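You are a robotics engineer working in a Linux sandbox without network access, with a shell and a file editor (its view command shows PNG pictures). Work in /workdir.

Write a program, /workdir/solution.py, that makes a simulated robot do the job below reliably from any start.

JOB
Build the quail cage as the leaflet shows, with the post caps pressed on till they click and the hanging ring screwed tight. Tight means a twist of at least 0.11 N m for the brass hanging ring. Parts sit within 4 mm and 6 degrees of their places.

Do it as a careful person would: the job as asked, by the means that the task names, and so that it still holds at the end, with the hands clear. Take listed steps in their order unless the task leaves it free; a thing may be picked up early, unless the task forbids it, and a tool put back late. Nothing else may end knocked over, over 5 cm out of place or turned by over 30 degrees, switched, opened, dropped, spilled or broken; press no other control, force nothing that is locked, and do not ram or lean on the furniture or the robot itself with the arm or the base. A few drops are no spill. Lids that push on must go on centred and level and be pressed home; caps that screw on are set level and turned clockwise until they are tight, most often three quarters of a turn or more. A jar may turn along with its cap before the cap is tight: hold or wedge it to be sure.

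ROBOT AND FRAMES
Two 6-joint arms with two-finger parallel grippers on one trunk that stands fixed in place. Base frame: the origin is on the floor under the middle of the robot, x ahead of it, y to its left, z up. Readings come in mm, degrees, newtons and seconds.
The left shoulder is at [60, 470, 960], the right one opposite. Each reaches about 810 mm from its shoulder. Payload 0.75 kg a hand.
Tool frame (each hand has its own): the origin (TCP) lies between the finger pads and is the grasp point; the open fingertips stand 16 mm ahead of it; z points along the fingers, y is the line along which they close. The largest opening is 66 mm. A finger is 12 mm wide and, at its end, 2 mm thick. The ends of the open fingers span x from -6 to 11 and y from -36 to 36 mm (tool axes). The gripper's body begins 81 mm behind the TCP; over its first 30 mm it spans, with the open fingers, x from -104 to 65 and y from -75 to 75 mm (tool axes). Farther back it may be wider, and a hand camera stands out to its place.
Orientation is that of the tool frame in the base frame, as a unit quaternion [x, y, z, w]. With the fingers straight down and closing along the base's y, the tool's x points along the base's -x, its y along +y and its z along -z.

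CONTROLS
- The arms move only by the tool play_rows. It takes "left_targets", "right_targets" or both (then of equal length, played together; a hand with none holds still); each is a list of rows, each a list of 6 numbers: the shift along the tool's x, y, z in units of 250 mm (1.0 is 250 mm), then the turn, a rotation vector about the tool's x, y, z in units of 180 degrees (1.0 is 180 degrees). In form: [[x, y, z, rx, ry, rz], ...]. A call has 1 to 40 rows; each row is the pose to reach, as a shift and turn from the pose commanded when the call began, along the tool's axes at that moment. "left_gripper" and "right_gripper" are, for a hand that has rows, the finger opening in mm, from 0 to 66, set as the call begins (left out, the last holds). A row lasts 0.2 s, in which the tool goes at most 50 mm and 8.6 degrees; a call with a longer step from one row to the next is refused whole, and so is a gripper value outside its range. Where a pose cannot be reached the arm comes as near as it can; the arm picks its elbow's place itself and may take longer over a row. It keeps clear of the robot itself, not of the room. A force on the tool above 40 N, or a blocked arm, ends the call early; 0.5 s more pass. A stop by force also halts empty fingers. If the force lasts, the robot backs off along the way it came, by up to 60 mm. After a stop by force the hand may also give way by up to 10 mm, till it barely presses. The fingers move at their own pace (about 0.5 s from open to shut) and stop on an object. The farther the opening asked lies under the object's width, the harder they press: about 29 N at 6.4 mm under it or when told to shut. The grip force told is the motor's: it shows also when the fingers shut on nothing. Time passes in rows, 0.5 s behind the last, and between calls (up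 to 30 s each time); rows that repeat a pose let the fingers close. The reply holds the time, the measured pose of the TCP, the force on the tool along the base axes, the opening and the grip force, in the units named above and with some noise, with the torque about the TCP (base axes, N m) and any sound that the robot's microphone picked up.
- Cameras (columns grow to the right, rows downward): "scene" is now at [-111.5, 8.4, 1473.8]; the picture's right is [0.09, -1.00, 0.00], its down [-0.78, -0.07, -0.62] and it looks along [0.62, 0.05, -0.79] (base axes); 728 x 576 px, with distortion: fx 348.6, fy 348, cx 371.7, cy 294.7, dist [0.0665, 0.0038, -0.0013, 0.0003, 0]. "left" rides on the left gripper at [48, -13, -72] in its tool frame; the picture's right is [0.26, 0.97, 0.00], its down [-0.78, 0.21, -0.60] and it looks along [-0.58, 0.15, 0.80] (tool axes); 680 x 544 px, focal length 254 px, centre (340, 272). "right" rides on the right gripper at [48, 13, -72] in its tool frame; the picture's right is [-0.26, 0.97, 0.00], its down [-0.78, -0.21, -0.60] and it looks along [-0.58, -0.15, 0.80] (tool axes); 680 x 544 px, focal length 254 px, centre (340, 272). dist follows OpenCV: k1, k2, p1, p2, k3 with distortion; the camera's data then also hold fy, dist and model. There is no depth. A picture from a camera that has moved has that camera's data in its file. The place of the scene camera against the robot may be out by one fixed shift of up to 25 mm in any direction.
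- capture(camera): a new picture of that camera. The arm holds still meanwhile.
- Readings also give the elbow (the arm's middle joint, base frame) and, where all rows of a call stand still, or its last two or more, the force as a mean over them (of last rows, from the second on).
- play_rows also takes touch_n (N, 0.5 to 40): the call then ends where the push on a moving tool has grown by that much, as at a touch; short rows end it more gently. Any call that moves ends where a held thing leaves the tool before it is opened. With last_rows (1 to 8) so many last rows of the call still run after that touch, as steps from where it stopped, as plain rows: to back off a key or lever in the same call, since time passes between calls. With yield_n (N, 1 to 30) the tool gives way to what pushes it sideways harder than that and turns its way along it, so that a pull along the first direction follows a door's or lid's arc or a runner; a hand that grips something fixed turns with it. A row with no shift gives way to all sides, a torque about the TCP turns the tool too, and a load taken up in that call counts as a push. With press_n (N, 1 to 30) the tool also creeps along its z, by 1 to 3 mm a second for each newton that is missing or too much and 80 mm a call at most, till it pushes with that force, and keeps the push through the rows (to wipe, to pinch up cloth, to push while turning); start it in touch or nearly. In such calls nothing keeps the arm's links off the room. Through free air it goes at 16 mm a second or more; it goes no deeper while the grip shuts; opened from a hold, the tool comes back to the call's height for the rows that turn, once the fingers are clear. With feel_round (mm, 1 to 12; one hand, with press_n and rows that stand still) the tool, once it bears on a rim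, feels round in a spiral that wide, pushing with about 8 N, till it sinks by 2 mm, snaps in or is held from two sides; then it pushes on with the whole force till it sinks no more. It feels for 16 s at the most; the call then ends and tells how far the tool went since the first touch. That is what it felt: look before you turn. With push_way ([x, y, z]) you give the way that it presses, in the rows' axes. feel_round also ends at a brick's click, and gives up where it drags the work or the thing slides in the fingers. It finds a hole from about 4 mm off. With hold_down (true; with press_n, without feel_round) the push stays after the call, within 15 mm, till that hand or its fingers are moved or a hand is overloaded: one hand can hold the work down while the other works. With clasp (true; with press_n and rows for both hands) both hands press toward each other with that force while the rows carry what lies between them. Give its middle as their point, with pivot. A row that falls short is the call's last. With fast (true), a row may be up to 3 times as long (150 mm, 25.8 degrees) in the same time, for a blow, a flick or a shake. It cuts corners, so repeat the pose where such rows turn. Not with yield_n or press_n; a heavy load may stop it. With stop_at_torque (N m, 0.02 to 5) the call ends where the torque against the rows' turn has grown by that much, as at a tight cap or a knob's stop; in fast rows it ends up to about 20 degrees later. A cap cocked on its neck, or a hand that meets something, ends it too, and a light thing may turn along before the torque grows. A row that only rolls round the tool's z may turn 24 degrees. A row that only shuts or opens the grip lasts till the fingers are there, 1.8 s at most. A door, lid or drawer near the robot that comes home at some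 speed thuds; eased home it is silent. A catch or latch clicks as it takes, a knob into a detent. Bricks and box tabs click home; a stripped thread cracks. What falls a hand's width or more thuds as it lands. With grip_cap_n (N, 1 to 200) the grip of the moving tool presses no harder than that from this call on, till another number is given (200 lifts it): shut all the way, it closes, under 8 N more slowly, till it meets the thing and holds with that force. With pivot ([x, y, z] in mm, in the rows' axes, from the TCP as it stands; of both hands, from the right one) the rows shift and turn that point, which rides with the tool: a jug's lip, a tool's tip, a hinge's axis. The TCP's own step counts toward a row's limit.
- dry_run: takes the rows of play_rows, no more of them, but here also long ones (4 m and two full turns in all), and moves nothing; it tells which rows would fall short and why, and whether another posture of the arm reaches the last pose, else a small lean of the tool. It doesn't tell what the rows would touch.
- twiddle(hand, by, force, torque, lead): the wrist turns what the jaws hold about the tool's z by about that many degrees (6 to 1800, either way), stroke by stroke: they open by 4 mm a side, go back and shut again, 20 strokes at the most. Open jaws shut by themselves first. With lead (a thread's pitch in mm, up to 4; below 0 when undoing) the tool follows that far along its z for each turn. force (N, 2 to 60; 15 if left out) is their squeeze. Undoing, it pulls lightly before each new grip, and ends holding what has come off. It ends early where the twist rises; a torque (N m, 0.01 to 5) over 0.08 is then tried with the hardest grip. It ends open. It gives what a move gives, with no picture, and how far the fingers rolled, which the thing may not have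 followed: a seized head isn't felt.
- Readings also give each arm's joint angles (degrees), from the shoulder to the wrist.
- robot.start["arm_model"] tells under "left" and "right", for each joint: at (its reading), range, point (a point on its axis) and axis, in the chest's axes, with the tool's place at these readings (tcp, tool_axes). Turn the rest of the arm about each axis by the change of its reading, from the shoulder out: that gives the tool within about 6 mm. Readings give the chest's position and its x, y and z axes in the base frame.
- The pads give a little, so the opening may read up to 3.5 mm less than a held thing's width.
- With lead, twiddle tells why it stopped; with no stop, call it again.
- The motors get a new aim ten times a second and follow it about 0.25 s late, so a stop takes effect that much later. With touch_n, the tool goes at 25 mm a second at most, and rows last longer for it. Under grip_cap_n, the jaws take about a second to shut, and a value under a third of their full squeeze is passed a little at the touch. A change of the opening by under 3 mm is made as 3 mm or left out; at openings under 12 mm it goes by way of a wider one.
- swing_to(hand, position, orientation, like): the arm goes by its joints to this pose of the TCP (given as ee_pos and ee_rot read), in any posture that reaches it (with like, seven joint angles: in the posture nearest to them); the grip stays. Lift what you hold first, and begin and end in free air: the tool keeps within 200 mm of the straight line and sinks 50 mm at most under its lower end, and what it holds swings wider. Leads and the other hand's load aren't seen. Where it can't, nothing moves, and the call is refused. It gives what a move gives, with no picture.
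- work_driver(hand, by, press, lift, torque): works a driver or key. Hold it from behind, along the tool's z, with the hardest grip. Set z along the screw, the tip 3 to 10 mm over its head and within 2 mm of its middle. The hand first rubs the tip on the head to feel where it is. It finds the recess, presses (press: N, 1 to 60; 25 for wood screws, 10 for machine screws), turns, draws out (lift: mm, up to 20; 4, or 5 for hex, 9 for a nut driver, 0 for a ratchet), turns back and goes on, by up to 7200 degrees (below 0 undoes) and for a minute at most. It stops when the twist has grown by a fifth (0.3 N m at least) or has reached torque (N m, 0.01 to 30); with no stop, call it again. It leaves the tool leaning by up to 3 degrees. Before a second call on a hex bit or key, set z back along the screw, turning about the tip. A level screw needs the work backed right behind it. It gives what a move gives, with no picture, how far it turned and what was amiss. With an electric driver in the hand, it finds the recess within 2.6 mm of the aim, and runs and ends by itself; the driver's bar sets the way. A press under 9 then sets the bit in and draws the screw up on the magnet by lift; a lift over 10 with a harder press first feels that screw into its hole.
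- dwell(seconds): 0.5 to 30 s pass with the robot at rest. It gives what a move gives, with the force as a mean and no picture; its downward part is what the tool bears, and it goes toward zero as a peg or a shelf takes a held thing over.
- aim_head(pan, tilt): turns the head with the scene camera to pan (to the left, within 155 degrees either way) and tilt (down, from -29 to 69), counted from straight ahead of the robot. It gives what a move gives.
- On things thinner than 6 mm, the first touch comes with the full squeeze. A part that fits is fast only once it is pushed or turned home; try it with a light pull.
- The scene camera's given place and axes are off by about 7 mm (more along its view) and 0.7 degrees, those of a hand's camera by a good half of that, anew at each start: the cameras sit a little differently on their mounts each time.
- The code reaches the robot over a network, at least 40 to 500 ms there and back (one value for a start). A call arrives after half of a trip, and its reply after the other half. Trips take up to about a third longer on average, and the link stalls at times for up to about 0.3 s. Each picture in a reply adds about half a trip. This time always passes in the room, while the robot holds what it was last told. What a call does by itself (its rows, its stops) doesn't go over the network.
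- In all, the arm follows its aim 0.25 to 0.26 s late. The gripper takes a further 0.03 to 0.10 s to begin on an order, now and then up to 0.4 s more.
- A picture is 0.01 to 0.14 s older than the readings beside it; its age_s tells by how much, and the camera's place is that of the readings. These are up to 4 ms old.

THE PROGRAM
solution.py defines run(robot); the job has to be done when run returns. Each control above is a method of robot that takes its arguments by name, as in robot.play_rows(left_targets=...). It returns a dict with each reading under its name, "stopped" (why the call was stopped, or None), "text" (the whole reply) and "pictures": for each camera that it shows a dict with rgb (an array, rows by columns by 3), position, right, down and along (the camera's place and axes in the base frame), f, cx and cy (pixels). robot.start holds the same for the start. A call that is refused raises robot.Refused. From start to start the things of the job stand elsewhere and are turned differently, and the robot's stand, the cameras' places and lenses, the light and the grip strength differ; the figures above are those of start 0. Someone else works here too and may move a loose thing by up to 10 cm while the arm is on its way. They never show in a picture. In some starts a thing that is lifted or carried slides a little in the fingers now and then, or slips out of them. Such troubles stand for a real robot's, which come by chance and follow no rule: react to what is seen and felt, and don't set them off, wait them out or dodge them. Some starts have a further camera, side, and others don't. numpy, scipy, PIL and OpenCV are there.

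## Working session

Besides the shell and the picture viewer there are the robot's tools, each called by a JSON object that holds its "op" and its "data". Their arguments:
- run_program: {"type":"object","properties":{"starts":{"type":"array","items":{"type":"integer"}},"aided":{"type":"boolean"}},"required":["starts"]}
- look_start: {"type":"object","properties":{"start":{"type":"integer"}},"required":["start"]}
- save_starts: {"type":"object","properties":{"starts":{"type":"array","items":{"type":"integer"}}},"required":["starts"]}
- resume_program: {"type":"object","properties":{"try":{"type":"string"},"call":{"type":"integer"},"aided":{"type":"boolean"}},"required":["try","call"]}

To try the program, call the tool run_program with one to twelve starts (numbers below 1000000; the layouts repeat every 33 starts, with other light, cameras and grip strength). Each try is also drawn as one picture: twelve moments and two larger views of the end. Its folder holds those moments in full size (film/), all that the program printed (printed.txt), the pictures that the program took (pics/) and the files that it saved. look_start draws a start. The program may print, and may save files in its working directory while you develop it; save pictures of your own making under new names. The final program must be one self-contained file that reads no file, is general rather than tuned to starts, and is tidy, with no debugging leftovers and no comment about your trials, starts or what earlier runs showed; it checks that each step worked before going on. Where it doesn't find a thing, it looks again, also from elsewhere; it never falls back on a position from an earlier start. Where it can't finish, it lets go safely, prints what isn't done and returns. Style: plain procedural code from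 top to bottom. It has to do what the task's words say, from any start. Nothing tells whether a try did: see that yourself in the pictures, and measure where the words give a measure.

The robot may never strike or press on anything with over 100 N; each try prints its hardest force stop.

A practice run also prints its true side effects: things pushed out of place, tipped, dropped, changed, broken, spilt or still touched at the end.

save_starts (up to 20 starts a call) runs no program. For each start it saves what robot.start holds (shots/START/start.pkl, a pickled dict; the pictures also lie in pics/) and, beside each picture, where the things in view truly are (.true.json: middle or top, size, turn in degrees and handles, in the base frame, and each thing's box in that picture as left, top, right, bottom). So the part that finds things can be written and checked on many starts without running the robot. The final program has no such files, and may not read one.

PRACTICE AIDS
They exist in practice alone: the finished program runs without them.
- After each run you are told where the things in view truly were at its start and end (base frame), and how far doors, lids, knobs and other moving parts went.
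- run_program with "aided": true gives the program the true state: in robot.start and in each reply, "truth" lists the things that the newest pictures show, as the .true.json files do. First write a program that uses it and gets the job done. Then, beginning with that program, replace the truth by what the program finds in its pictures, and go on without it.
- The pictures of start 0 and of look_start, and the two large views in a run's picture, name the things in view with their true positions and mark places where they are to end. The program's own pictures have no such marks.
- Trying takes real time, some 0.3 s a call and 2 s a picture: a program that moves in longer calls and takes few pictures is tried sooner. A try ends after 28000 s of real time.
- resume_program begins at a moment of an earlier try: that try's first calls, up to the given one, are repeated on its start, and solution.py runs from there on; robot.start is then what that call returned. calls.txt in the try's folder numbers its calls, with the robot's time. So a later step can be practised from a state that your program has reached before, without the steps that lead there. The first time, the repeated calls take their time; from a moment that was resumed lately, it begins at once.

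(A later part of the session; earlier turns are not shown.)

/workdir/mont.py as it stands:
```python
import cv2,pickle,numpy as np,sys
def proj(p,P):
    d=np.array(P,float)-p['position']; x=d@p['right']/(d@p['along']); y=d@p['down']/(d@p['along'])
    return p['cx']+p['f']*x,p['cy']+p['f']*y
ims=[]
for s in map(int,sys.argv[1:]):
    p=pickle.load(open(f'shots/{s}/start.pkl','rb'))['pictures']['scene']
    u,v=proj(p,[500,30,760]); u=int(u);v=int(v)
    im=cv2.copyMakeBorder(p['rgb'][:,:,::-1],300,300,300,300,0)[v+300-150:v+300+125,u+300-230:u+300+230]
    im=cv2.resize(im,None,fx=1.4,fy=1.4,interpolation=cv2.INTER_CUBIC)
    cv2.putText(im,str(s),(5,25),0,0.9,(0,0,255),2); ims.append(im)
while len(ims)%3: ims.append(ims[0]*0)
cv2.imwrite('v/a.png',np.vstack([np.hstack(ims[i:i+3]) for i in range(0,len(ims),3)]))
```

View /workdir/v/a.png

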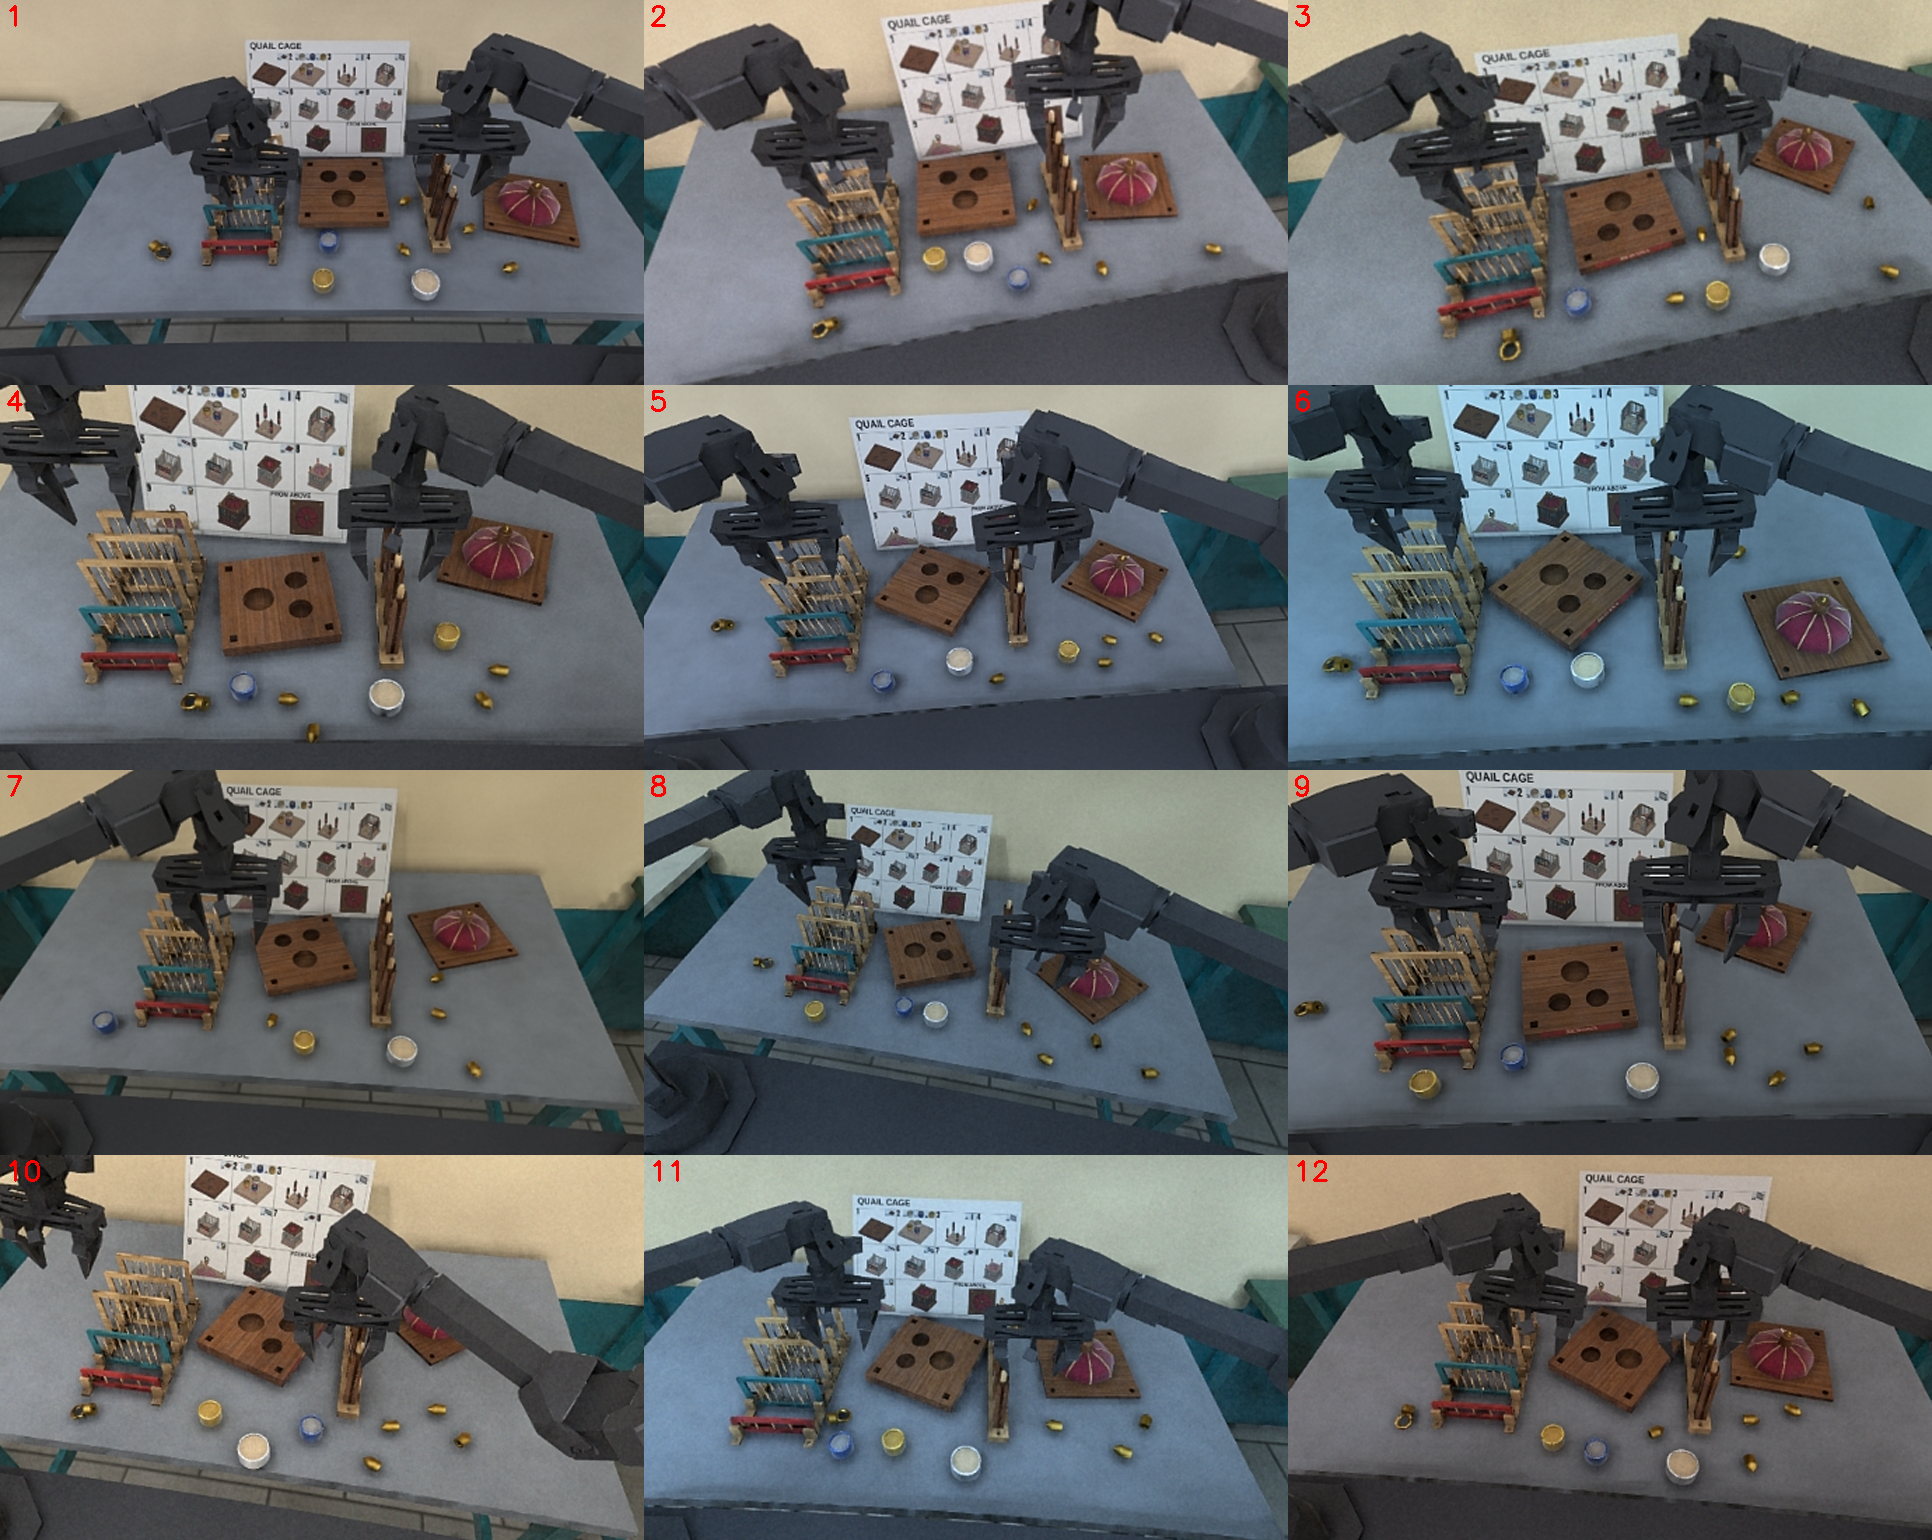

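```bash
cd /workdir; python3 mont.py 13 14 15 16 17 18 19 20 21 22 23 24; cp v/a.png v/b.png; python3 mont.py 25 26 27 28 29 30 31 32 0; python3 -c "
import json,glob
for s in range(33):
    T={}
    for f in sorted(glob.glob(f'shots/{s}/pics/*.true.json')):
        for t in json.load(open(f))['things']:
            T[(t['name'],tuple(t['centre']))]=t
    by={}
    for (n,c),t in T.items(): by.setdefault(n,[]).append(t)
    o=[]
    for n,l in by.items():
        if 'wall' in n or 'door' in n: continue
        if 'corner' in n: l=l[:1]
        o.append(n.split()[-1 if 'cup' not in n else 0][:4]+':'+'|'.join('%d,%d'%(*t['centre'][:2],)+('/%d'%t['yaw'] if 'floor' in n or 'roof' in n else '') for t in l))
    print(s,by['cage floor'][0]['foot_top_z'][0],' '.join(o))
"
```

```text
0 733.0 floo:541,92/-9 yell:363,134 blue:298,376 dish:373,209 post:395,-90 gate:360,350 roof:563,-320/-174 cap:351,-208|282,-237
1 733.0 floo:585,-26/90 yell:334,18 blue:431,8 dish:326,-189 post:445,-240 gate:410,200 roof:550,-472/76 cap:413,-160|371,-373
2 733.0 floo:562,17/88 yell:388,94 blue:307,-64 dish:377,7 post:395,-190 gate:360,250 roof:519,-356/171 cap:496,-126|347,-126
3 733.0 floo:515,16/-82 yell:292,-135 blue:336,111 dish:342,-261 post:395,-190 gate:360,250 roof:627,-439/48 cap:442,-515|308,-57
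4 733.0 floo:507,117/9 yell:425,-190 blue:318,162 dish:297,-76 post:395,-90 gate:360,350 roof:635,-317/161 cap:233,44|298,84
5 733.0 floo:544,98/60 yell:331,-195 blue:292,203 dish:327,43 post:395,-90 gate:360,350 roof:547,-357/50 cap:281,-31|360,-294
6 733.0 floo:555,104/-42 yell:293,-192 blue:349,186 dish:360,62 post:395,-90 gate:360,350 roof:447,-352/-171 cap:636,-244|295,-107
7 733.0 floo:613,96/109 yell:355,68 blue:377,490 dish:348,-128 post:445,-90 gate:410,350 roof:715,-297/107 cap:408,143|556,-219
8 733.0 floo:587,157/24 yell:342,380 blue:392,176 dish:385,98 post:445,-40 gate:410,400 roof:581,-268/-136 cap:324,-149|388,-114
9 733.0 floo:503,93/-82 yell:295,339 blue:344,197 dish:292,-29 post:395,-90 gate:360,350 roof:680,-291/-119 cap:389,-194|291,-259
10 733.0 floo:598,154/-21 yell:371,215 blue:369,25 dish:307,119 post:445,-40 gate:410,400 roof:714,-214/-50 cap:402,-117|456,-203
11 733.0 floo:556,118/159 yell:343,162 blue:331,261 dish:308,21 post:395,-40 gate:360,400 roof:582,-239/-86 cap:676,-87|359,-273
12 733.0 floo:538,34/151 yell:320,139 blue:298,54 dish:282,-102 post:395,-140 gate:360,300 roof:576,-324/83 cap:356,-58|428,-326
13 733.0 floo:559,28/-123 yell:286,60 blue:341,148 dish:356,-46 post:395,-140 gate:360,300 roof:562,-341/-88 cap:326,-357|302,-168
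14 733.0 floo:507,10/-159 yell:289,74 blue:304,251 dish:320,-46 post:395,-190 gate:360,250 roof:524,-441/114 cap:314,-313|340,-456
15 733.0 floo:547,87/141 yell:307,393 blue:507,514 dish:340,152 post:395,-90 gate:360,350 roof:542,-323/92 cap:358,-299|651,-169
16 733.0 floo:544,-16/5 yell:375,71 blue:305,21 dish:296,-78 post:395,-190 gate:360,250 roof:602,-423/-166 cap:369,-282|337,-450
17 733.0 floo:550,97/148 yell:343,221 blue:370,497 dish:328,56 post:395,-90 gate:360,350 roof:473,-324/167 cap:492,-161|346,-142
18 733.0 floo:554,0/29 yell:307,200 blue:292,129 dish:334,-38 post:395,-190 gate:360,250 roof:597,-380/-164 cap:290,-240|437,-402
19 733.0 floo:535,48/36 yell:309,115 blue:280,193 dish:295,-44 post:395,-140 gate:360,300 roof:575,-378/93 cap:408,-269|277,-254
20 733.0 floo:602,113/179 yell:360,126 blue:321,325 dish:362,-37 post:445,-40 gate:410,400 roof:623,-260/11 cap:352,-390|397,59
21 733.0 floo:482,157/-85 yell:314,383 blue:285,300 dish:354,-225 post:395,-40 gate:360,400 roof:584,-225/-137 cap:326,10|496,9
22 733.0 floo:516,24/-94 yell:293,-22 blue:525,449 dish:301,-134 post:395,-190 gate:360,250 roof:498,-370/81 cap:334,-297|475,-141
23 733.0 floo:532,102/99 yell:357,134 blue:288,330 dish:294,-22 post:395,-90 gate:360,350 roof:593,-269/-55 cap:279,-113|278,91
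24 733.0 floo:588,107/-77 yell:401,89 blue:322,55 dish:351,-136 post:445,-90 gate:410,350 roof:691,-307/-60 cap:403,218|353,-324
25 733.0 floo:475,29/-95 yell:292,-52 blue:295,274 dish:291,125 post:395,-140 gate:360,300 roof:547,-346/82 cap:332,-288|373,-340
26 733.0 floo:537,64/-10 yell:350,-9 blue:665,231 dish:310,245 post:395,-90 gate:360,350 roof:587,-317/-127 cap:352,161|270,-204
27 733.0 floo:553,92/34 yell:344,-149 blue:278,373 dish:335,164 post:395,-90 gate:360,350 roof:564,-254/2 cap:340,-462|313,-344
28 733.0 floo:542,83/50 yell:298,194 blue:289,433 dish:297,51 post:395,-90 gate:360,350 roof:653,-254/-82 cap:419,-337|368,-374
29 733.0 floo:488,20/-76 yell:379,-398 blue:294,-195 dish:314,-53 post:395,-190 gate:360,250 roof:595,-424/-101 cap:362,-141|612,-136
30 733.0 floo:478,98/98 yell:303,196 blue:306,-147 dish:310,15 post:395,-90 gate:360,350 roof:561,-325/163 cap:462,-143|318,-262
31 733.0 floo:569,63/1 yell:407,203 blue:315,152 dish:292,-24 post:395,-90 gate:360,350 roof:495,-320/-92 cap:412,92|308,-185
32 733.0 floo:544,131/-176 yell:455,-26 blue:285,362 dish:325,127 post:395,-90 gate:360,350 roof:545,-357/64 cap:369,-18|430,-150
```

View /workdir/v/b.png

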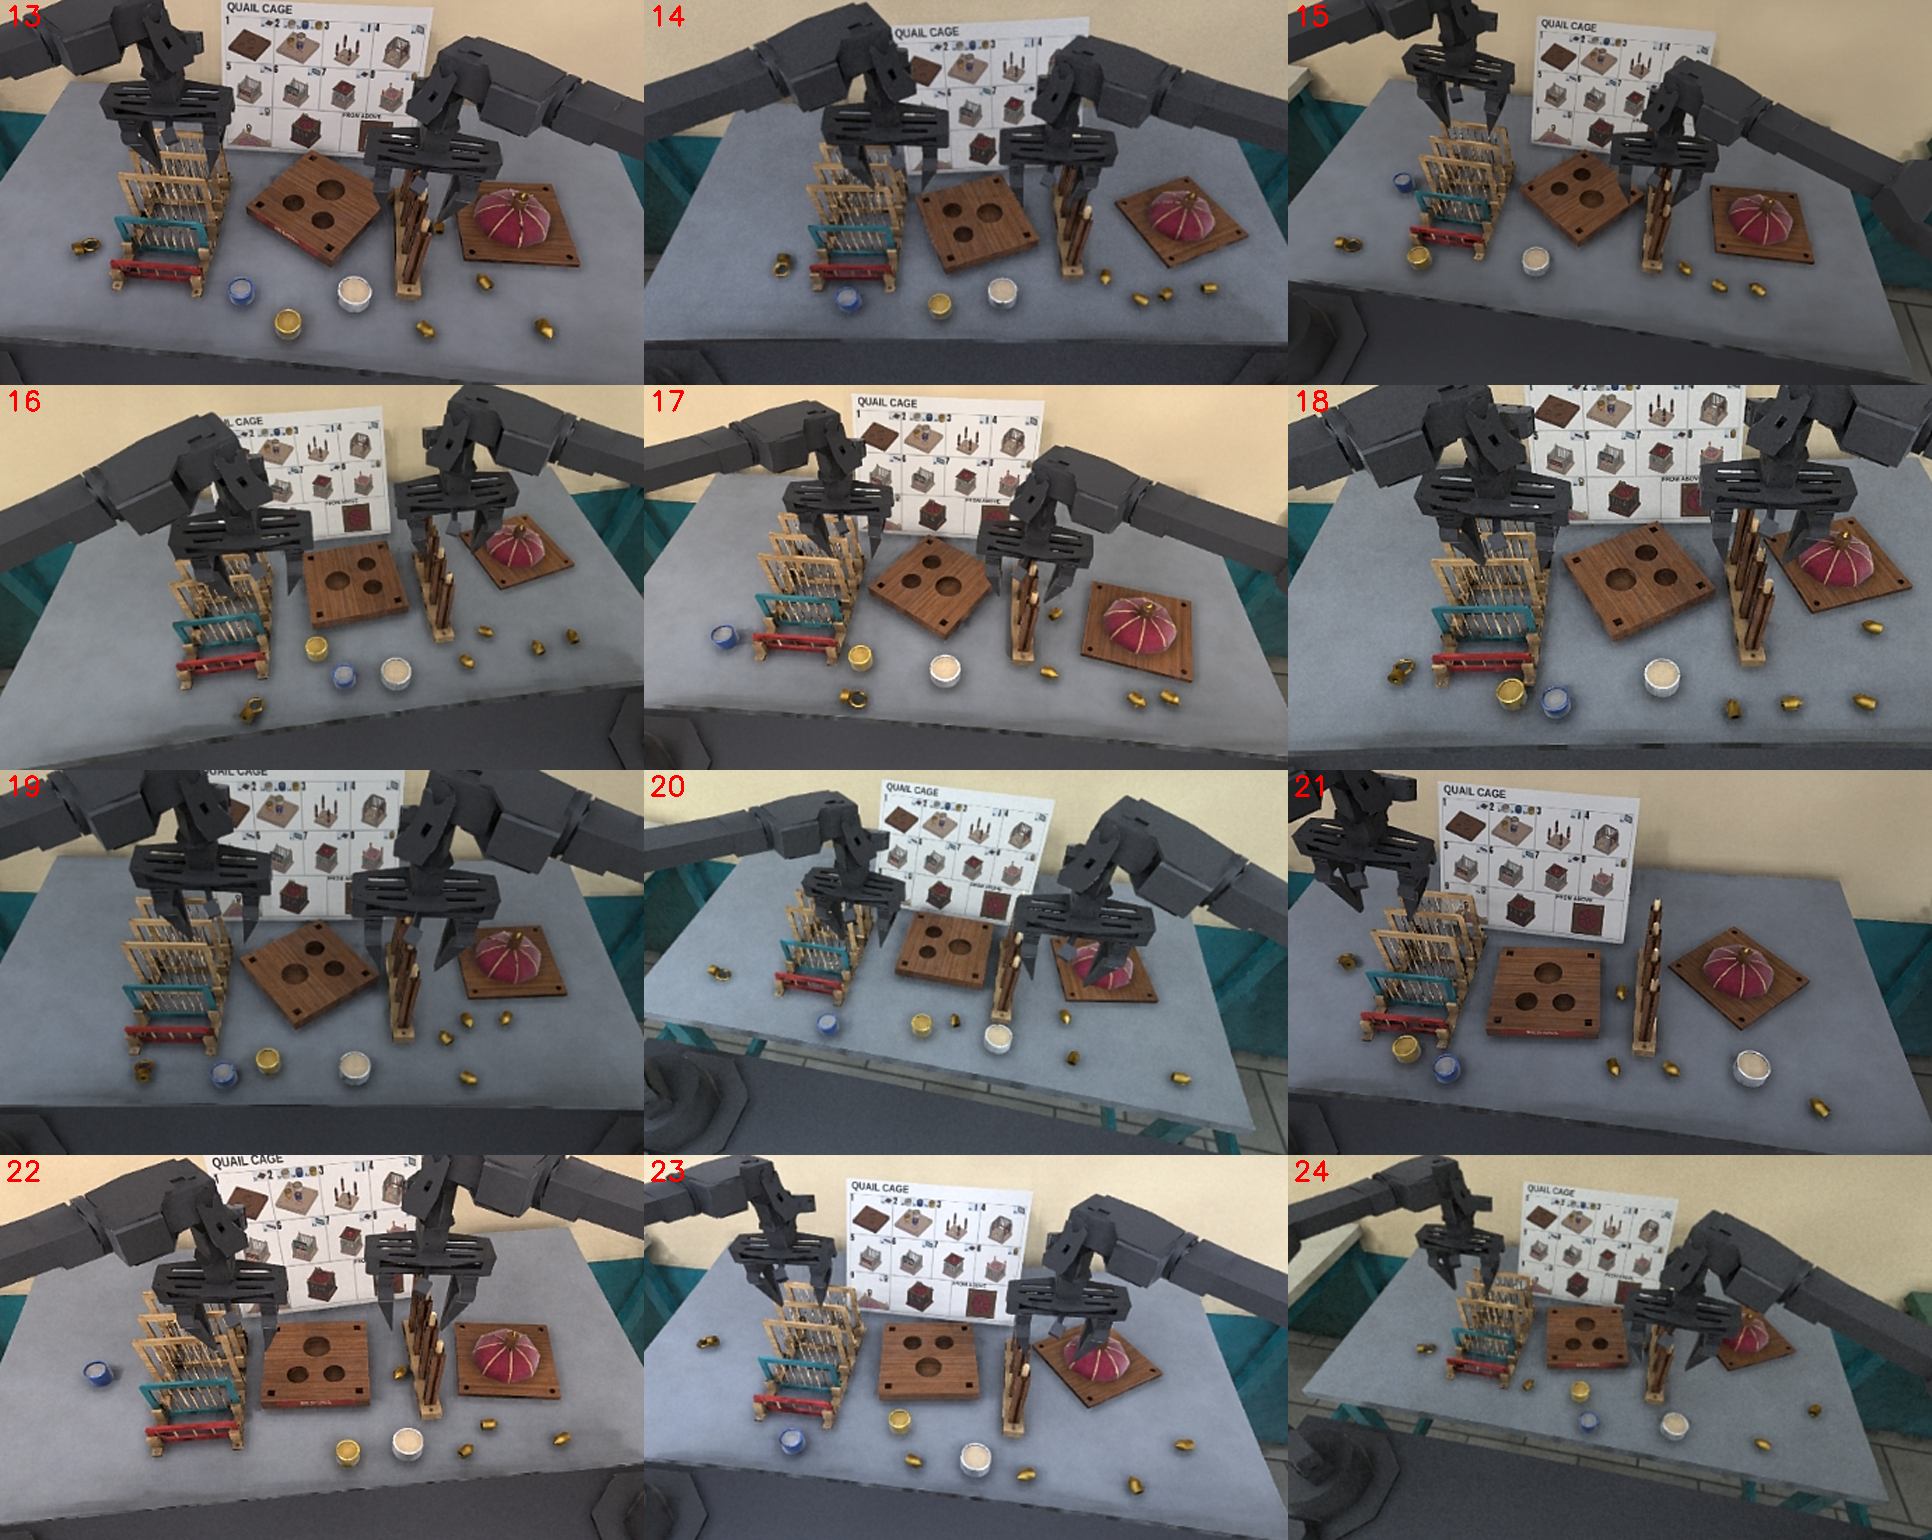

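View /workdir/v/a.png

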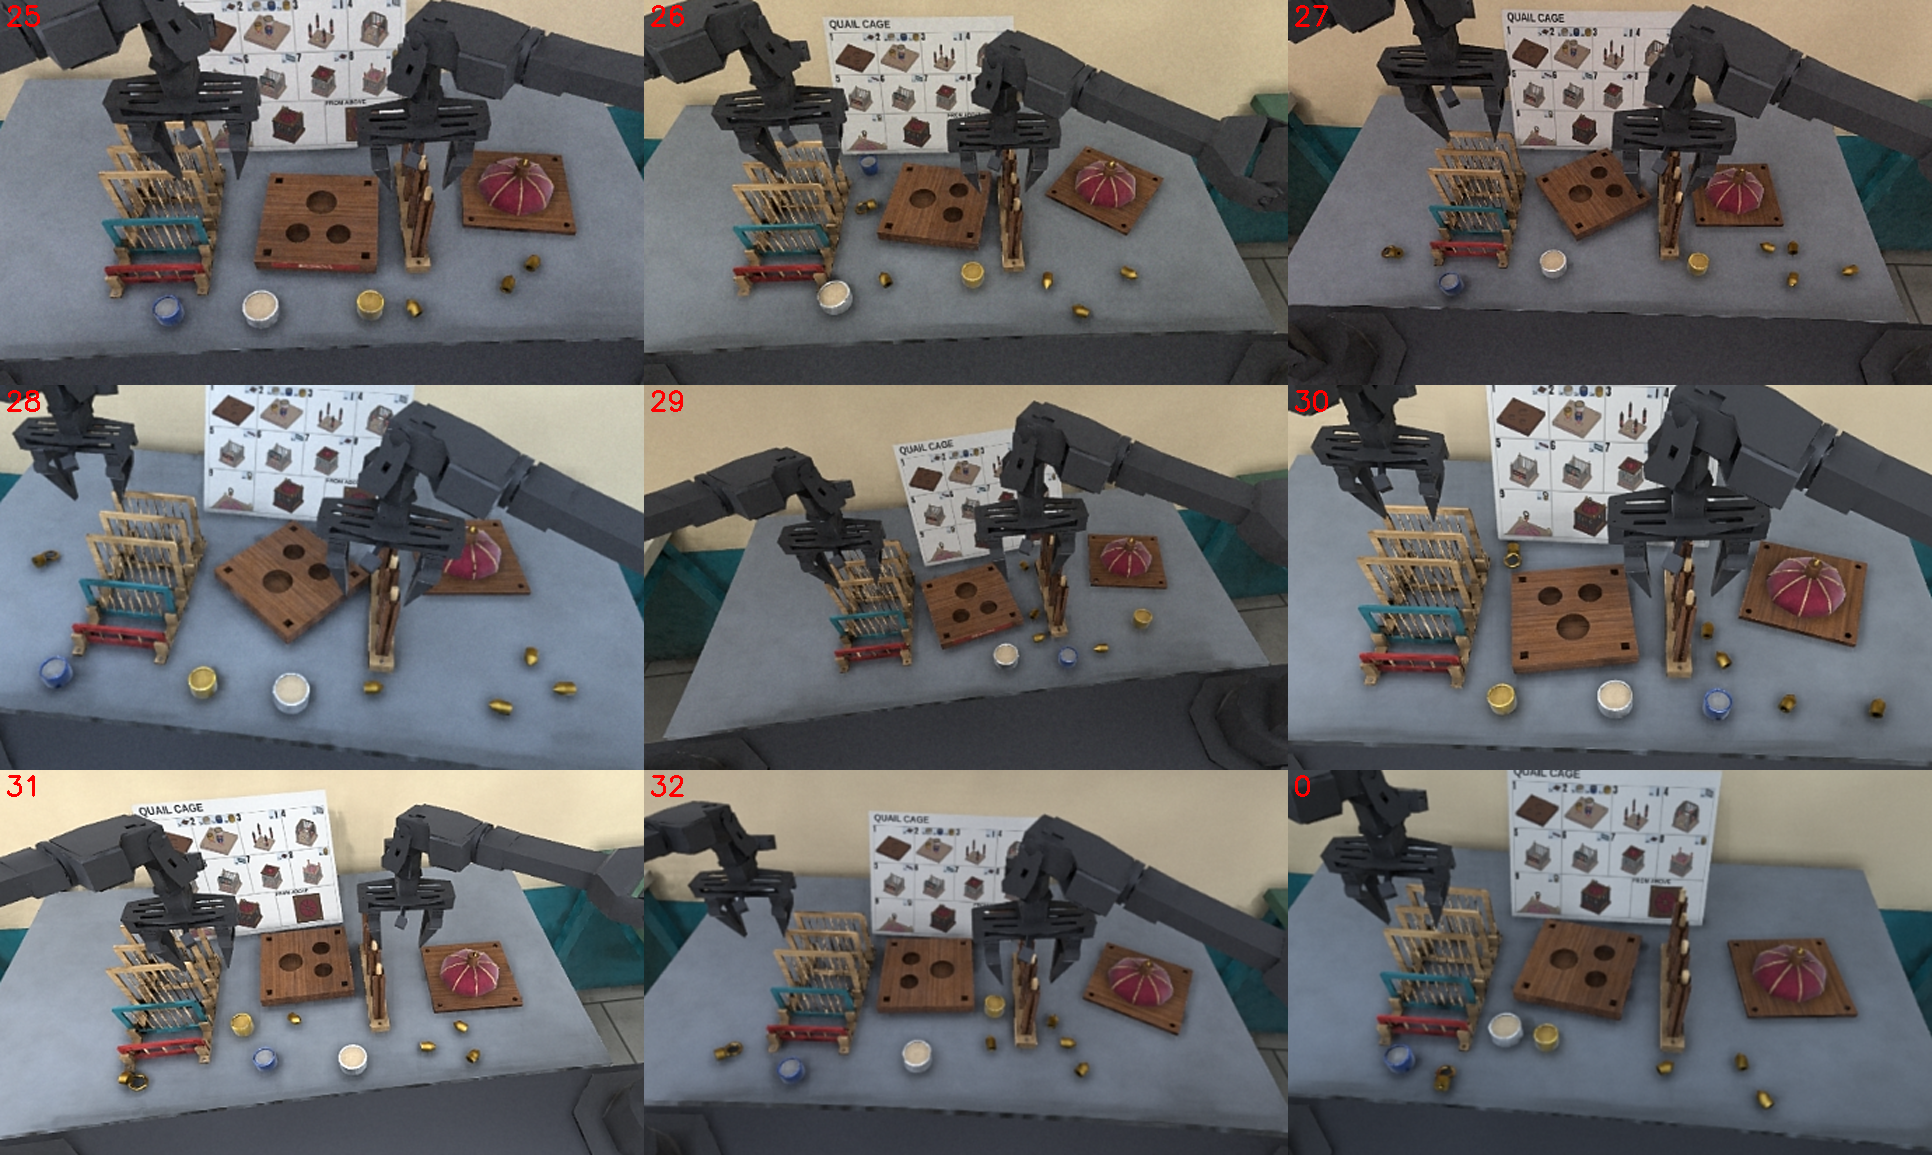

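```bash
cd /workdir; mkdir -p dev; cat > dev/base0.py <<'E'
import numpy as np, cv2, pickle, json
from scipy.spatial.transform import Rotation as Rot
np.set_printoptions(precision=2,suppress=True,linewidth=200)
S={}
CAMP={'left':np.array([48,-13,-72.]),'right':np.array([48,13,-72.])}
CAMR={'left':np.array([[.26,.97,0],[-.78,.21,-.6],[-.58,.15,.8]]).T,'right':np.array([[-.26,.97,0],[-.78,-.21,-.6],[-.58,-.15,.8]]).T}
def T(p,R):
    M=np.eye(4);M[:3,:3]=R;M[:3,3]=p;return M
def pose(r,h): return T(r[h+'_ee_pos'],Rot.from_quat(r[h+'_ee_rot']).as_matrix())
def init(robot):
    S['robot']=robot;S['r']=robot.start;S['log']=[]
    S['cmd']={h:pose(robot.start,h) for h in('left','right')}
def ori(yaw,tilt,roll=0):
    return Rot.from_euler('ZY',[yaw,180-tilt],degrees=True).as_matrix()@Rot.from_euler('z',roll,degrees=True).as_matrix()
def rows_to(A,B,step=40,ang=7,hold=1):
    D=np.linalg.inv(A)@B; rv=Rot.from_matrix(D[:3,:3]).as_rotvec(degrees=True)
    n=int(max(1,np.ceil(np.linalg.norm(D[:3,3])/step),np.ceil(np.linalg.norm(rv)/ang)))
    return [list(np.r_[D[:3,3]/250,rv/180]*min(1,k/n)) for k in range(1,n+1+hold)]
def note(r,tag=''):
    S['r']=r;S['log'].append((tag,r,{k:v.copy() for k,v in S['cmd'].items()}))
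    return r
def go(h,p,R,grip=None,step=40,ang=7,hold=1,**kw):
    B=T(p,R); rows=rows_to(S['cmd'][h],B,step,ang,hold)
    a={h+'_targets':rows}
    if grip is not None:a[h+'_gripper']=grip
    r=S['robot'].play_rows(**a,**kw); S['cmd'][h]=B; note(r,'go')
    M=pose(r,h)
    print('go',h,np.array(p),'err',M[:3,3]-B[:3,3],Rot.from_matrix(M[:3,:3]@B[:3,:3].T).as_rotvec(degrees=True),'F',r[h+'_force'],'q',r[h+'_joint angles'],r['stopped'],list(r['pictures']))
    return r
def snap(c,tag=''):
    return note(S['robot'].capture(camera=c),tag)
def camgo(h,cp,yaw,tilt,roll=0):
    R=ori(yaw,tilt,roll); go(h,np.array(cp)-R@CAMP[h],R); return snap(h)
def save(): pickle.dump(S['log'],open('log.pkl','wb'))
E
cat > dev/e1.py <<'E'
def run(robot):
    init(robot)
    try:
        print(robot.start.keys()); print(robot.start.get('truth'))
        r=go('left',[377,306,1080],ori(0,0)); print(r['text']); print(r.keys())
        r=go('left',[450,200,1050],ori(-10,20)); r=snap('left'); print(r['text']); print(r.keys())
        for p in ([600,200,960],[620,130,960],[620,50,960],[620,190,880],[620,110,880],[600,50,880]):
            go('left',p,ori(0,50)); snap('left')
        go('left',[450,200,1050],ori(-10,20))
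        print(robot.dry_run(left_targets=[[0,0,1.5,0,0,0]]))
        snap('scene')
    finally: save()
E
cat dev/base0.py dev/e1.py > solution.py
python3 -c "
import pickle,numpy as np
p=pickle.load(open('shots/0/start.pkl','rb'))['pictures']['scene']
for u,v in ((313,234),(449,240),(310,125),(463,130),(63,358),(644,402),(180,185),(563,202)):
    d=p['along']+(u-p['cx'])/p['f']*p['right']+(v-p['cy'])/p['f']*p['down']
    print(u,v,p['position']+d*(733-p['position'][2])/d[2], p['position']+d*(800-p['position'][0])/d[0])
"
```

```text
313 234 [696.39122721 263.59281823 733.        ] [800.         296.32026201 637.99540496]
449 240 [ 705.79965375 -160.14608905  733.        ] [ 800.         -179.57237887  647.61685297]
310 125 [1393.36596926  411.52094261  733.        ] [ 800.          252.5710735  1025.09611953]
463 130 [1406.58594411 -254.87840806  733.        ] [ 800.         -149.67950128 1029.00357552]
63 358 [217.1466589  770.62339631 733.        ] [ 800.         2122.4230911  -580.80539977]
644 402 [ 225.5690719  -557.54526718  733.        ] [  800.         -1522.02552416  -529.46655959]
180 185 [912.02822009 790.29362479 733.        ] [800.         704.71303271 814.08277213]
563 202 [ 930.39615611 -558.61566903  733.        ] [ 800.         -487.65210585  825.71314792]
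```

```bash
cd /workdir; sed -i 's/\[620,190,880\]/[640,170,890]/; s/\[600,200,960\]/[640,180,970]/' dev/e1.py; cat dev/base0.py dev/e1.py > solution.py
```

```text
(no output)
```

{"op": "run_program", "data": {"starts": [0], "aided": true}}

```text
start 0: the program ran to its end; ended at 17 s after 18 calls; force stops 0; side effects: none; picture: runs/004_start0/film.png
truly, at the start (base frame, mm): cage floor middle [541.0, 92.0, 748.0], turned -9.0 degrees; yellow seed cup middle [363.0, 134.0, 749.0], turned 20.0 degrees; blue grit cup middle [298.0, 376.0, 749.0], turned -2.0 degrees; white sand dish middle [373.0, 209.0, 749.0], turned 86.0 degrees; grooved corner post middle [395.0, -90.0, 828.0], turned -90.0 degrees; grooved corner post middle [460.0, -90.0, 828.0], turned -90.0 degrees; grooved corner post middle [525.0, -90.0, 828.0], turned -90.0 degrees; grooved corner post middle [590.0, -90.0, 828.0], turned -90.0 degrees; red feeding gate middle [360.0, 350.0, 762.0], turned -90.0 degrees; teal cage door middle [420.0, 350.0, 785.0], turned -90.0 degrees; barred wall panel middle [480.0, 350.0, 808.0], turned -90.0 degrees; barred wall panel middle [540.0, 350.0, 808.0], turned -90.0 degrees; barred wall panel middle [600.0, 350.0, 808.0], turned -90.0 degrees; domed cage roof middle [563.0, -320.0, 775.0], turned -174.0 degrees; brass post cap middle [351.0, -208.0, 744.0], turned -170.0 degrees; brass post cap middle [282.0, -237.0, 744.0], turned -149.0 degrees
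truly, at the end (base frame, mm): cage floor middle [541.0, 92.0, 748.0], turned -9.0 degrees; yellow seed cup middle [363.0, 134.0, 749.0], turned 20.0 degrees; blue grit cup middle [298.0, 376.0, 749.0], turned -2.0 degrees; white sand dish middle [373.0, 209.0, 749.0], turned 86.0 degrees; grooved corner post middle [395.0, -90.0, 828.0], turned -90.0 degrees; grooved corner post middle [460.0, -90.0, 828.0], turned -90.0 degrees; grooved corner post middle [525.0, -90.0, 828.0], turned -90.0 degrees; grooved corner post middle [590.0, -90.0, 828.0], turned -90.0 degrees; red feeding gate middle [360.0, 350.0, 762.0], turned -90.0 degrees; teal cage door middle [420.0, 350.0, 785.0], turned -90.0 degrees; barred wall panel middle [480.0, 350.0, 808.0], turned -90.0 degrees; barred wall panel middle [540.0, 350.0, 808.0], turned -90.0 degrees; barred wall panel middle [600.0, 350.0, 808.0], turned -90.0 degrees; domed cage roof middle [563.0, -320.0, 775.0], turned -174.0 degrees; brass post cap middle [351.0, -208.0, 744.0], turned -170.0 degrees; brass post cap middle [282.0, -237.0, 744.0], turned -149.0 degrees
, 12.1, 0.0, 80.8, -10.4, 70.8, 30.7] None []
{'stopped': None, 'text': 'every row is in reach', 'every row is in reach': '', 'truth': [{'name': 'cage floor', 'centre': [541.0, 92.0, 748.0], 'size': [210.0, 210.0, 30.0], 'yaw': -9.0, 'tilt': 0, 'foot_top_z': [733.0, 763.0]}, {'name': 'yellow seed cup', 'centre': [363.0, 134.0, 749.0], 'size': [42.0, 42.0, 32.0], 'yaw': 20.0, 'tilt': 0, 'foot_top_z': [733.0, 765.0]}, {'name': 'blue grit cup', 'centre': [298.0, 376.0, 749.0], 'size': [42.0, 42.0, 32.0], 'yaw': -2.0, 'tilt': 0, 'foot_top_z': [733.0, 765.0]}, {'name': 'white sand dish', 'centre': [373.0, 209.0, 749.0], 'size': [56.0, 56.0, 32.0], 'yaw': 86.0,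 'tilt': 0, 'foot_top_z': [733.0, 765.0]}, {'name': 'grooved corner post', 'centre': [395.0, -90.0, 828.0], 'size': [22.0, 22.0, 177.0], 'yaw': -90.0, 'tilt': 0, 'foot_top_z': [739.0, 916.0]}, {'name': 'grooved corner post', 'centre': [460.0, -90.0, 828.0], 'size': [22.0, 22.0, 177.0], 'yaw': -90.0, 'tilt': 0, 'foot_top_z': [739.0, 916.0]}, {'name': 'grooved corner post', 'centre': [525.0, -90.0, 828.0], 'size': [22.0, 22.0, 177.0], 'yaw': -90.0, 'tilt': 0, 'foot_top_z': [739.0, 916.0]}, {'name': 'grooved corner post', 'centre': [590.0, -90.0, 828.0], 'size': [22.0, 22.0, 177.0], 'yaw': -90.0, 'tilt': 0, 'foot_top_z': [739.0, 916.0]}, {'name': 'red feeding gate', 'centre': [360.0, 350.0, 762.0], 'size': [156.0, 6.0, 46.0], 'yaw': -90.0, 'tilt': 0, 'foot_top_z': [739.0, 785.0]}, {'name': 'teal cage door', 'centre': [420.0, 350.0, 785.0], 'size': [156.0, 6.0, 92.0], 'yaw': -90.0, 'tilt': 0, 'foot_top_z': [739.0, 831.0]}, {'name': 'barred wall panel', 'centre': [480.0, 350.0, 808.0], 'size': [156.0, 6.0, 139.0], 'yaw': -90.0, 'tilt': 0, 'foot_top_z': [739.0, 878.0]}, {'name': 'barred wall panel', 'centre': [540.0, 350.0, 808.0], 'size': [156.0, 6.0, 139.0], 'yaw': -90.0, 'tilt': 0, 'foot_top_z': [739.0, 878.0]}, {'name': 'barred wall panel', 'centre': [600.0, 350.0, 808.0], 'size': [156.0, 6.0, 139.0], 'yaw': -90.0, 'tilt': 0, 'foot_top_z': [739.0, 878.0]}, {'name': 'domed cage roof', 'centre': [563.0, -320.0, 775.0], 'size': [200.0, 200.0, 84.0], 'yaw': -174.0, 'tilt': 0, 'foot_top_z': [733.0, 817.0]}, {'name': 'brass post cap', 'centre': [351.0, -208.0, 744.0], 'size': [22.0, 22.0, 31.0], 'yaw': -170.0, 'tilt': 86, 'foot_top_z': [732.0, 756.0]}, {'name': 'brass post cap', 'centre': [282.0, -237.0, 744.0], 'size': [22.0, 22.0, 31.0], 'yaw': -149.0, 'tilt': 86, 'foot_top_z':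 [732.0, 756.0]}], 'pictures': {}}
```

```bash
cd /workdir/runs/004_start0; ls . pics film; cut -c1-400 printed.txt; cat calls.txt | cut -c1-200
```

```text
.:
calls.txt
film
film.png
log.pkl
pics
printed.txt
solution.py

film:
00_0s.png
01_0s.png
02_5s.png
03_5s.png
04_11s.png
05_11s.png
06_16s.png
07_16s.png
08_17s.png
09_17s.png
10_17s.png
11_17s.png

pics:
000_left.json
000_left.png
000_right.json
000_right.png
000_scene.json
000_scene.png
003_left.json
003_left.png
006_left.json
006_left.png
008_left.json
008_left.png
010_left.json
010_left.png
013_left.json
013_left.png
015_left.json
015_left.png
017_left.json
017_left.png
021_scene.json
021_scene.png
dict_keys(['stopped', 'text', 'clock', 'left_ee_pos', 'left_ee_rot', 'left_force', 'left_wrist_torque', 'left_opening', 'left_finger_force', 'left_joint angles', 'left_elbow', 'right_ee_pos', 'right_ee_rot', 'right_force', 'right_wrist_torque', 'right_opening', 'right_finger_force', 'right_joint angles', 'right_elbow', 'chest position', 'chest axes', 'head pan, tilt', 'truth', 'pictures', 'arm_mod
[{'name': 'cage floor', 'centre': [541.0, 92.0, 748.0], 'size': [210.0, 210.0, 30.0], 'yaw': -9.0, 'tilt': 0, 'foot_top_z': [733.0, 763.0]}, {'name': 'yellow seed cup', 'centre': [363.0, 134.0, 749.0], 'size': [42.0, 42.0, 32.0], 'yaw': 20.0, 'tilt': 0, 'foot_top_z': [733.0, 765.0]}, {'name': 'blue grit cup', 'centre': [298.0, 376.0, 749.0], 'size': [42.0, 42.0, 32.0], 'yaw': -2.0, 'tilt': 0, 'foo
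go left [ 377  306 1080] err [ 1.4 -0.7 -8. ] [ 0.69  0.8  -0.11] F [-2.4, 2.4, -7.3] q [27.5, 0.6, 0.0, 87.1, -0.2, 93.4, 27.3] None []
clock: 1.2
left_ee_pos: [378.4, 305.3, 1072.0]
left_ee_rot: [0.001, 1.0, 0.006, -0.007]
left_force: [-2.4, 2.4, -7.3]
left_wrist_torque: [-0.13, -0.33, -0.03]
left_opening: 66.1
left_finger_force: 0.1
left_joint angles: [27.5, 0.6, 0.0, 87.1, -0.2, 93.4, 27.3]
left_elbow: [115.1, 441.0, 1259.1]
right_ee_pos: [370.7, -658.8, 1026.3]
right_ee_rot: [0.0, 1.0, 0.01, -0.015]
right_force: [-0.7, 0.3, 1.0]
right_wrist_torque: [0.02, 0.17, 0.0]
right_opening: 66.1
right_finger_force: 0.0
right_joint angles: [-31.3, 2.4, 0.0, 93.6, 0.0, 86.0, -31.3]
right_elbow: [122.1, -506.9, 1257.1]
left joints allow a turn about the tool's z of: [200.0, -140.0]
chest position: [0.0, -0.1, 959.9]
chest axes: [[1.0, 0.0, 0.0], [0.0, 1.0, 0.0], [0.0, 0.0, 1.0]]
head pan, tilt: [5.0, 51.7]
dict_keys(['stopped', 'text', 'clock', 'left_ee_pos', 'left_ee_rot', 'left_force', 'left_wrist_torque', 'left_opening', 'left_finger_force', 'left_joint angles', 'left_elbow', 'right_ee_pos', 'right_ee_rot', 'right_force', 'right_wrist_torque', 'right_opening', 'right_finger_force', 'right_joint angles', 'right_elbow', "left joints allow a turn about the tool's z of", 'chest position', 'chest axes
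go left [ 450  200 1050] err [-2.6  2.8  2.5] [ 0.54  0.54 -0.05] F [-10.7, 8.5, -4.8] q [38.6, 10.2, 0.0, 80.5, -10.0, 72.5, 30.0] None []
taken
dict_keys(['stopped', 'text', 'taken', 'truth', 'pictures'])
go left [640 180 970] err [-4.8  2.1 -1.9] [ 0.25  0.56 -0.26] F [-13.5, 8.5, 0.1] q [34.2, 35.1, 0.0, 69.0, -41.7, 39.8, 57.8] None []
go left [620 130 960] err [-0.6  3.1  0.1] [0.1  0.46 0.05] F [-13.5, 12.9, -1.3] q [39.6, 39.3, 0.0, 63.2, -43.9, 44.6, 62.6] None []
go left [620  50 960] err [-0.2  3.2  0.2] [0.26 0.2  0.25] F [-14.8, 15.7, -1.9] q [45.7, 57.0, 0.0, 30.1, -39.4, 60.3, 55.7] None []
go left [640 170 890] err [ -3.8  -0.1 -22. ] [1.23 1.84 0.07] F [14.4, -12.3, -4.6] q [35.4, 44.8, 0.0, 70.9, -52.5, 34.1, 71.7] None []
go left [620 110 880] err [-0.6  2.5  0.5] [0.36 0.2  0.04] F [-12.7, 13.4, 1.3] q [41.4, 47.8, 0.0, 63.3, -52.0, 40.1, 73.7] None []
go left [600  50 880] err [ 0.6  2.1 -0.8] [0.21 0.1  0.1 ] F [-14.5, 17.4, 0.6] q [47.2, 55.1, 0.0, 49.3, -48.6, 48.7, 71.7] None []
go left [ 450  200 1050] err [  2.3  -3.4 -13. ] [1.   0.61 0.03] F [11.7, -9.5, 2.6] q [39.0, 12.1, 0.0, 80.8, -10.4, 70.8, 30.7] None []
{'stopped': None, 'text': 'every row is in reach', 'every row is in reach': '', 'truth': [{'name': 'cage floor', 'centre': [541.0, 92.0, 748.0], 'size': [210.0, 210.0, 30.0], 'yaw': -9.0, 'tilt': 0, 'foot_top_z': [733.0, 763.0]}, {'name': 'yellow seed cup', 'centre': [363.0, 134.0, 749.0], 'size': [42.0, 42.0, 32.0], 'yaw': 20.0, 'tilt': 0, 'foot_top_z': [733.0, 765.0]}, {'name': 'blue grit cup', 
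1 1.2 s play_rows
2 3.0 s play_rows
3 3.1 s capture
4 5.3 s play_rows
5 5.5 s capture
6 7.0 s play_rows
7 7.1 s capture
8 8.7 s play_rows
9 8.9 s capture
10 10.7 s play_rows
11 10.9 s capture
12 12.3 s play_rows
13 12.5 s capture
14 13.9 s play_rows
15 14.1 s capture
16 16.5 s play_rows
17 16.7 s dry_run
18 16.9 s capture
```

```bash
cd /workdir; cat > show.py <<'E'
import cv2,sys,numpy as np
# show.py cols scale files[:x0,y0,x1,y1][@rot]
cols=int(sys.argv[1]);sc=float(sys.argv[2]);ims=[]
for a in sys.argv[3:]:
    rot=a.endswith('@');a=a.rstrip('@')
    f,*c=a.split(':');im=cv2.imread(f)
    if c: x0,y0,x1,y1=map(int,c[0].split(','));im=im[y0:y1,x0:x1]
    if rot: im=im[::-1,::-1]
    im=cv2.resize(im,None,fx=sc,fy=sc,interpolation=cv2.INTER_CUBIC if sc>1 else cv2.INTER_AREA)
    cv2.putText(im,f.split('/')[-1][:-4],(3,14),0,.5,(0,0,255),1);ims.append(im)
H=max(i.shape[0] for i in ims);W=max(i.shape[1] for i in ims)
ims=[cv2.copyMakeBorder(i,0,H-i.shape[0],0,W-i.shape[1],0) for i in ims]
while len(ims)%cols: ims.append(ims[0]*0)
cv2.imwrite('/workdir/v/a.png',np.vstack([np.hstack(ims[i:i+cols]) for i in range(0,len(ims),cols)]))
E
P=runs/004_start0/pics; python3 show.py 3 1 $P/006_left.png@ $P/008_left.png@ $P/010_left.png@ $P/013_left.png@ $P/015_left.png@ $P/017_left.png@
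```

```text
(no output)
```

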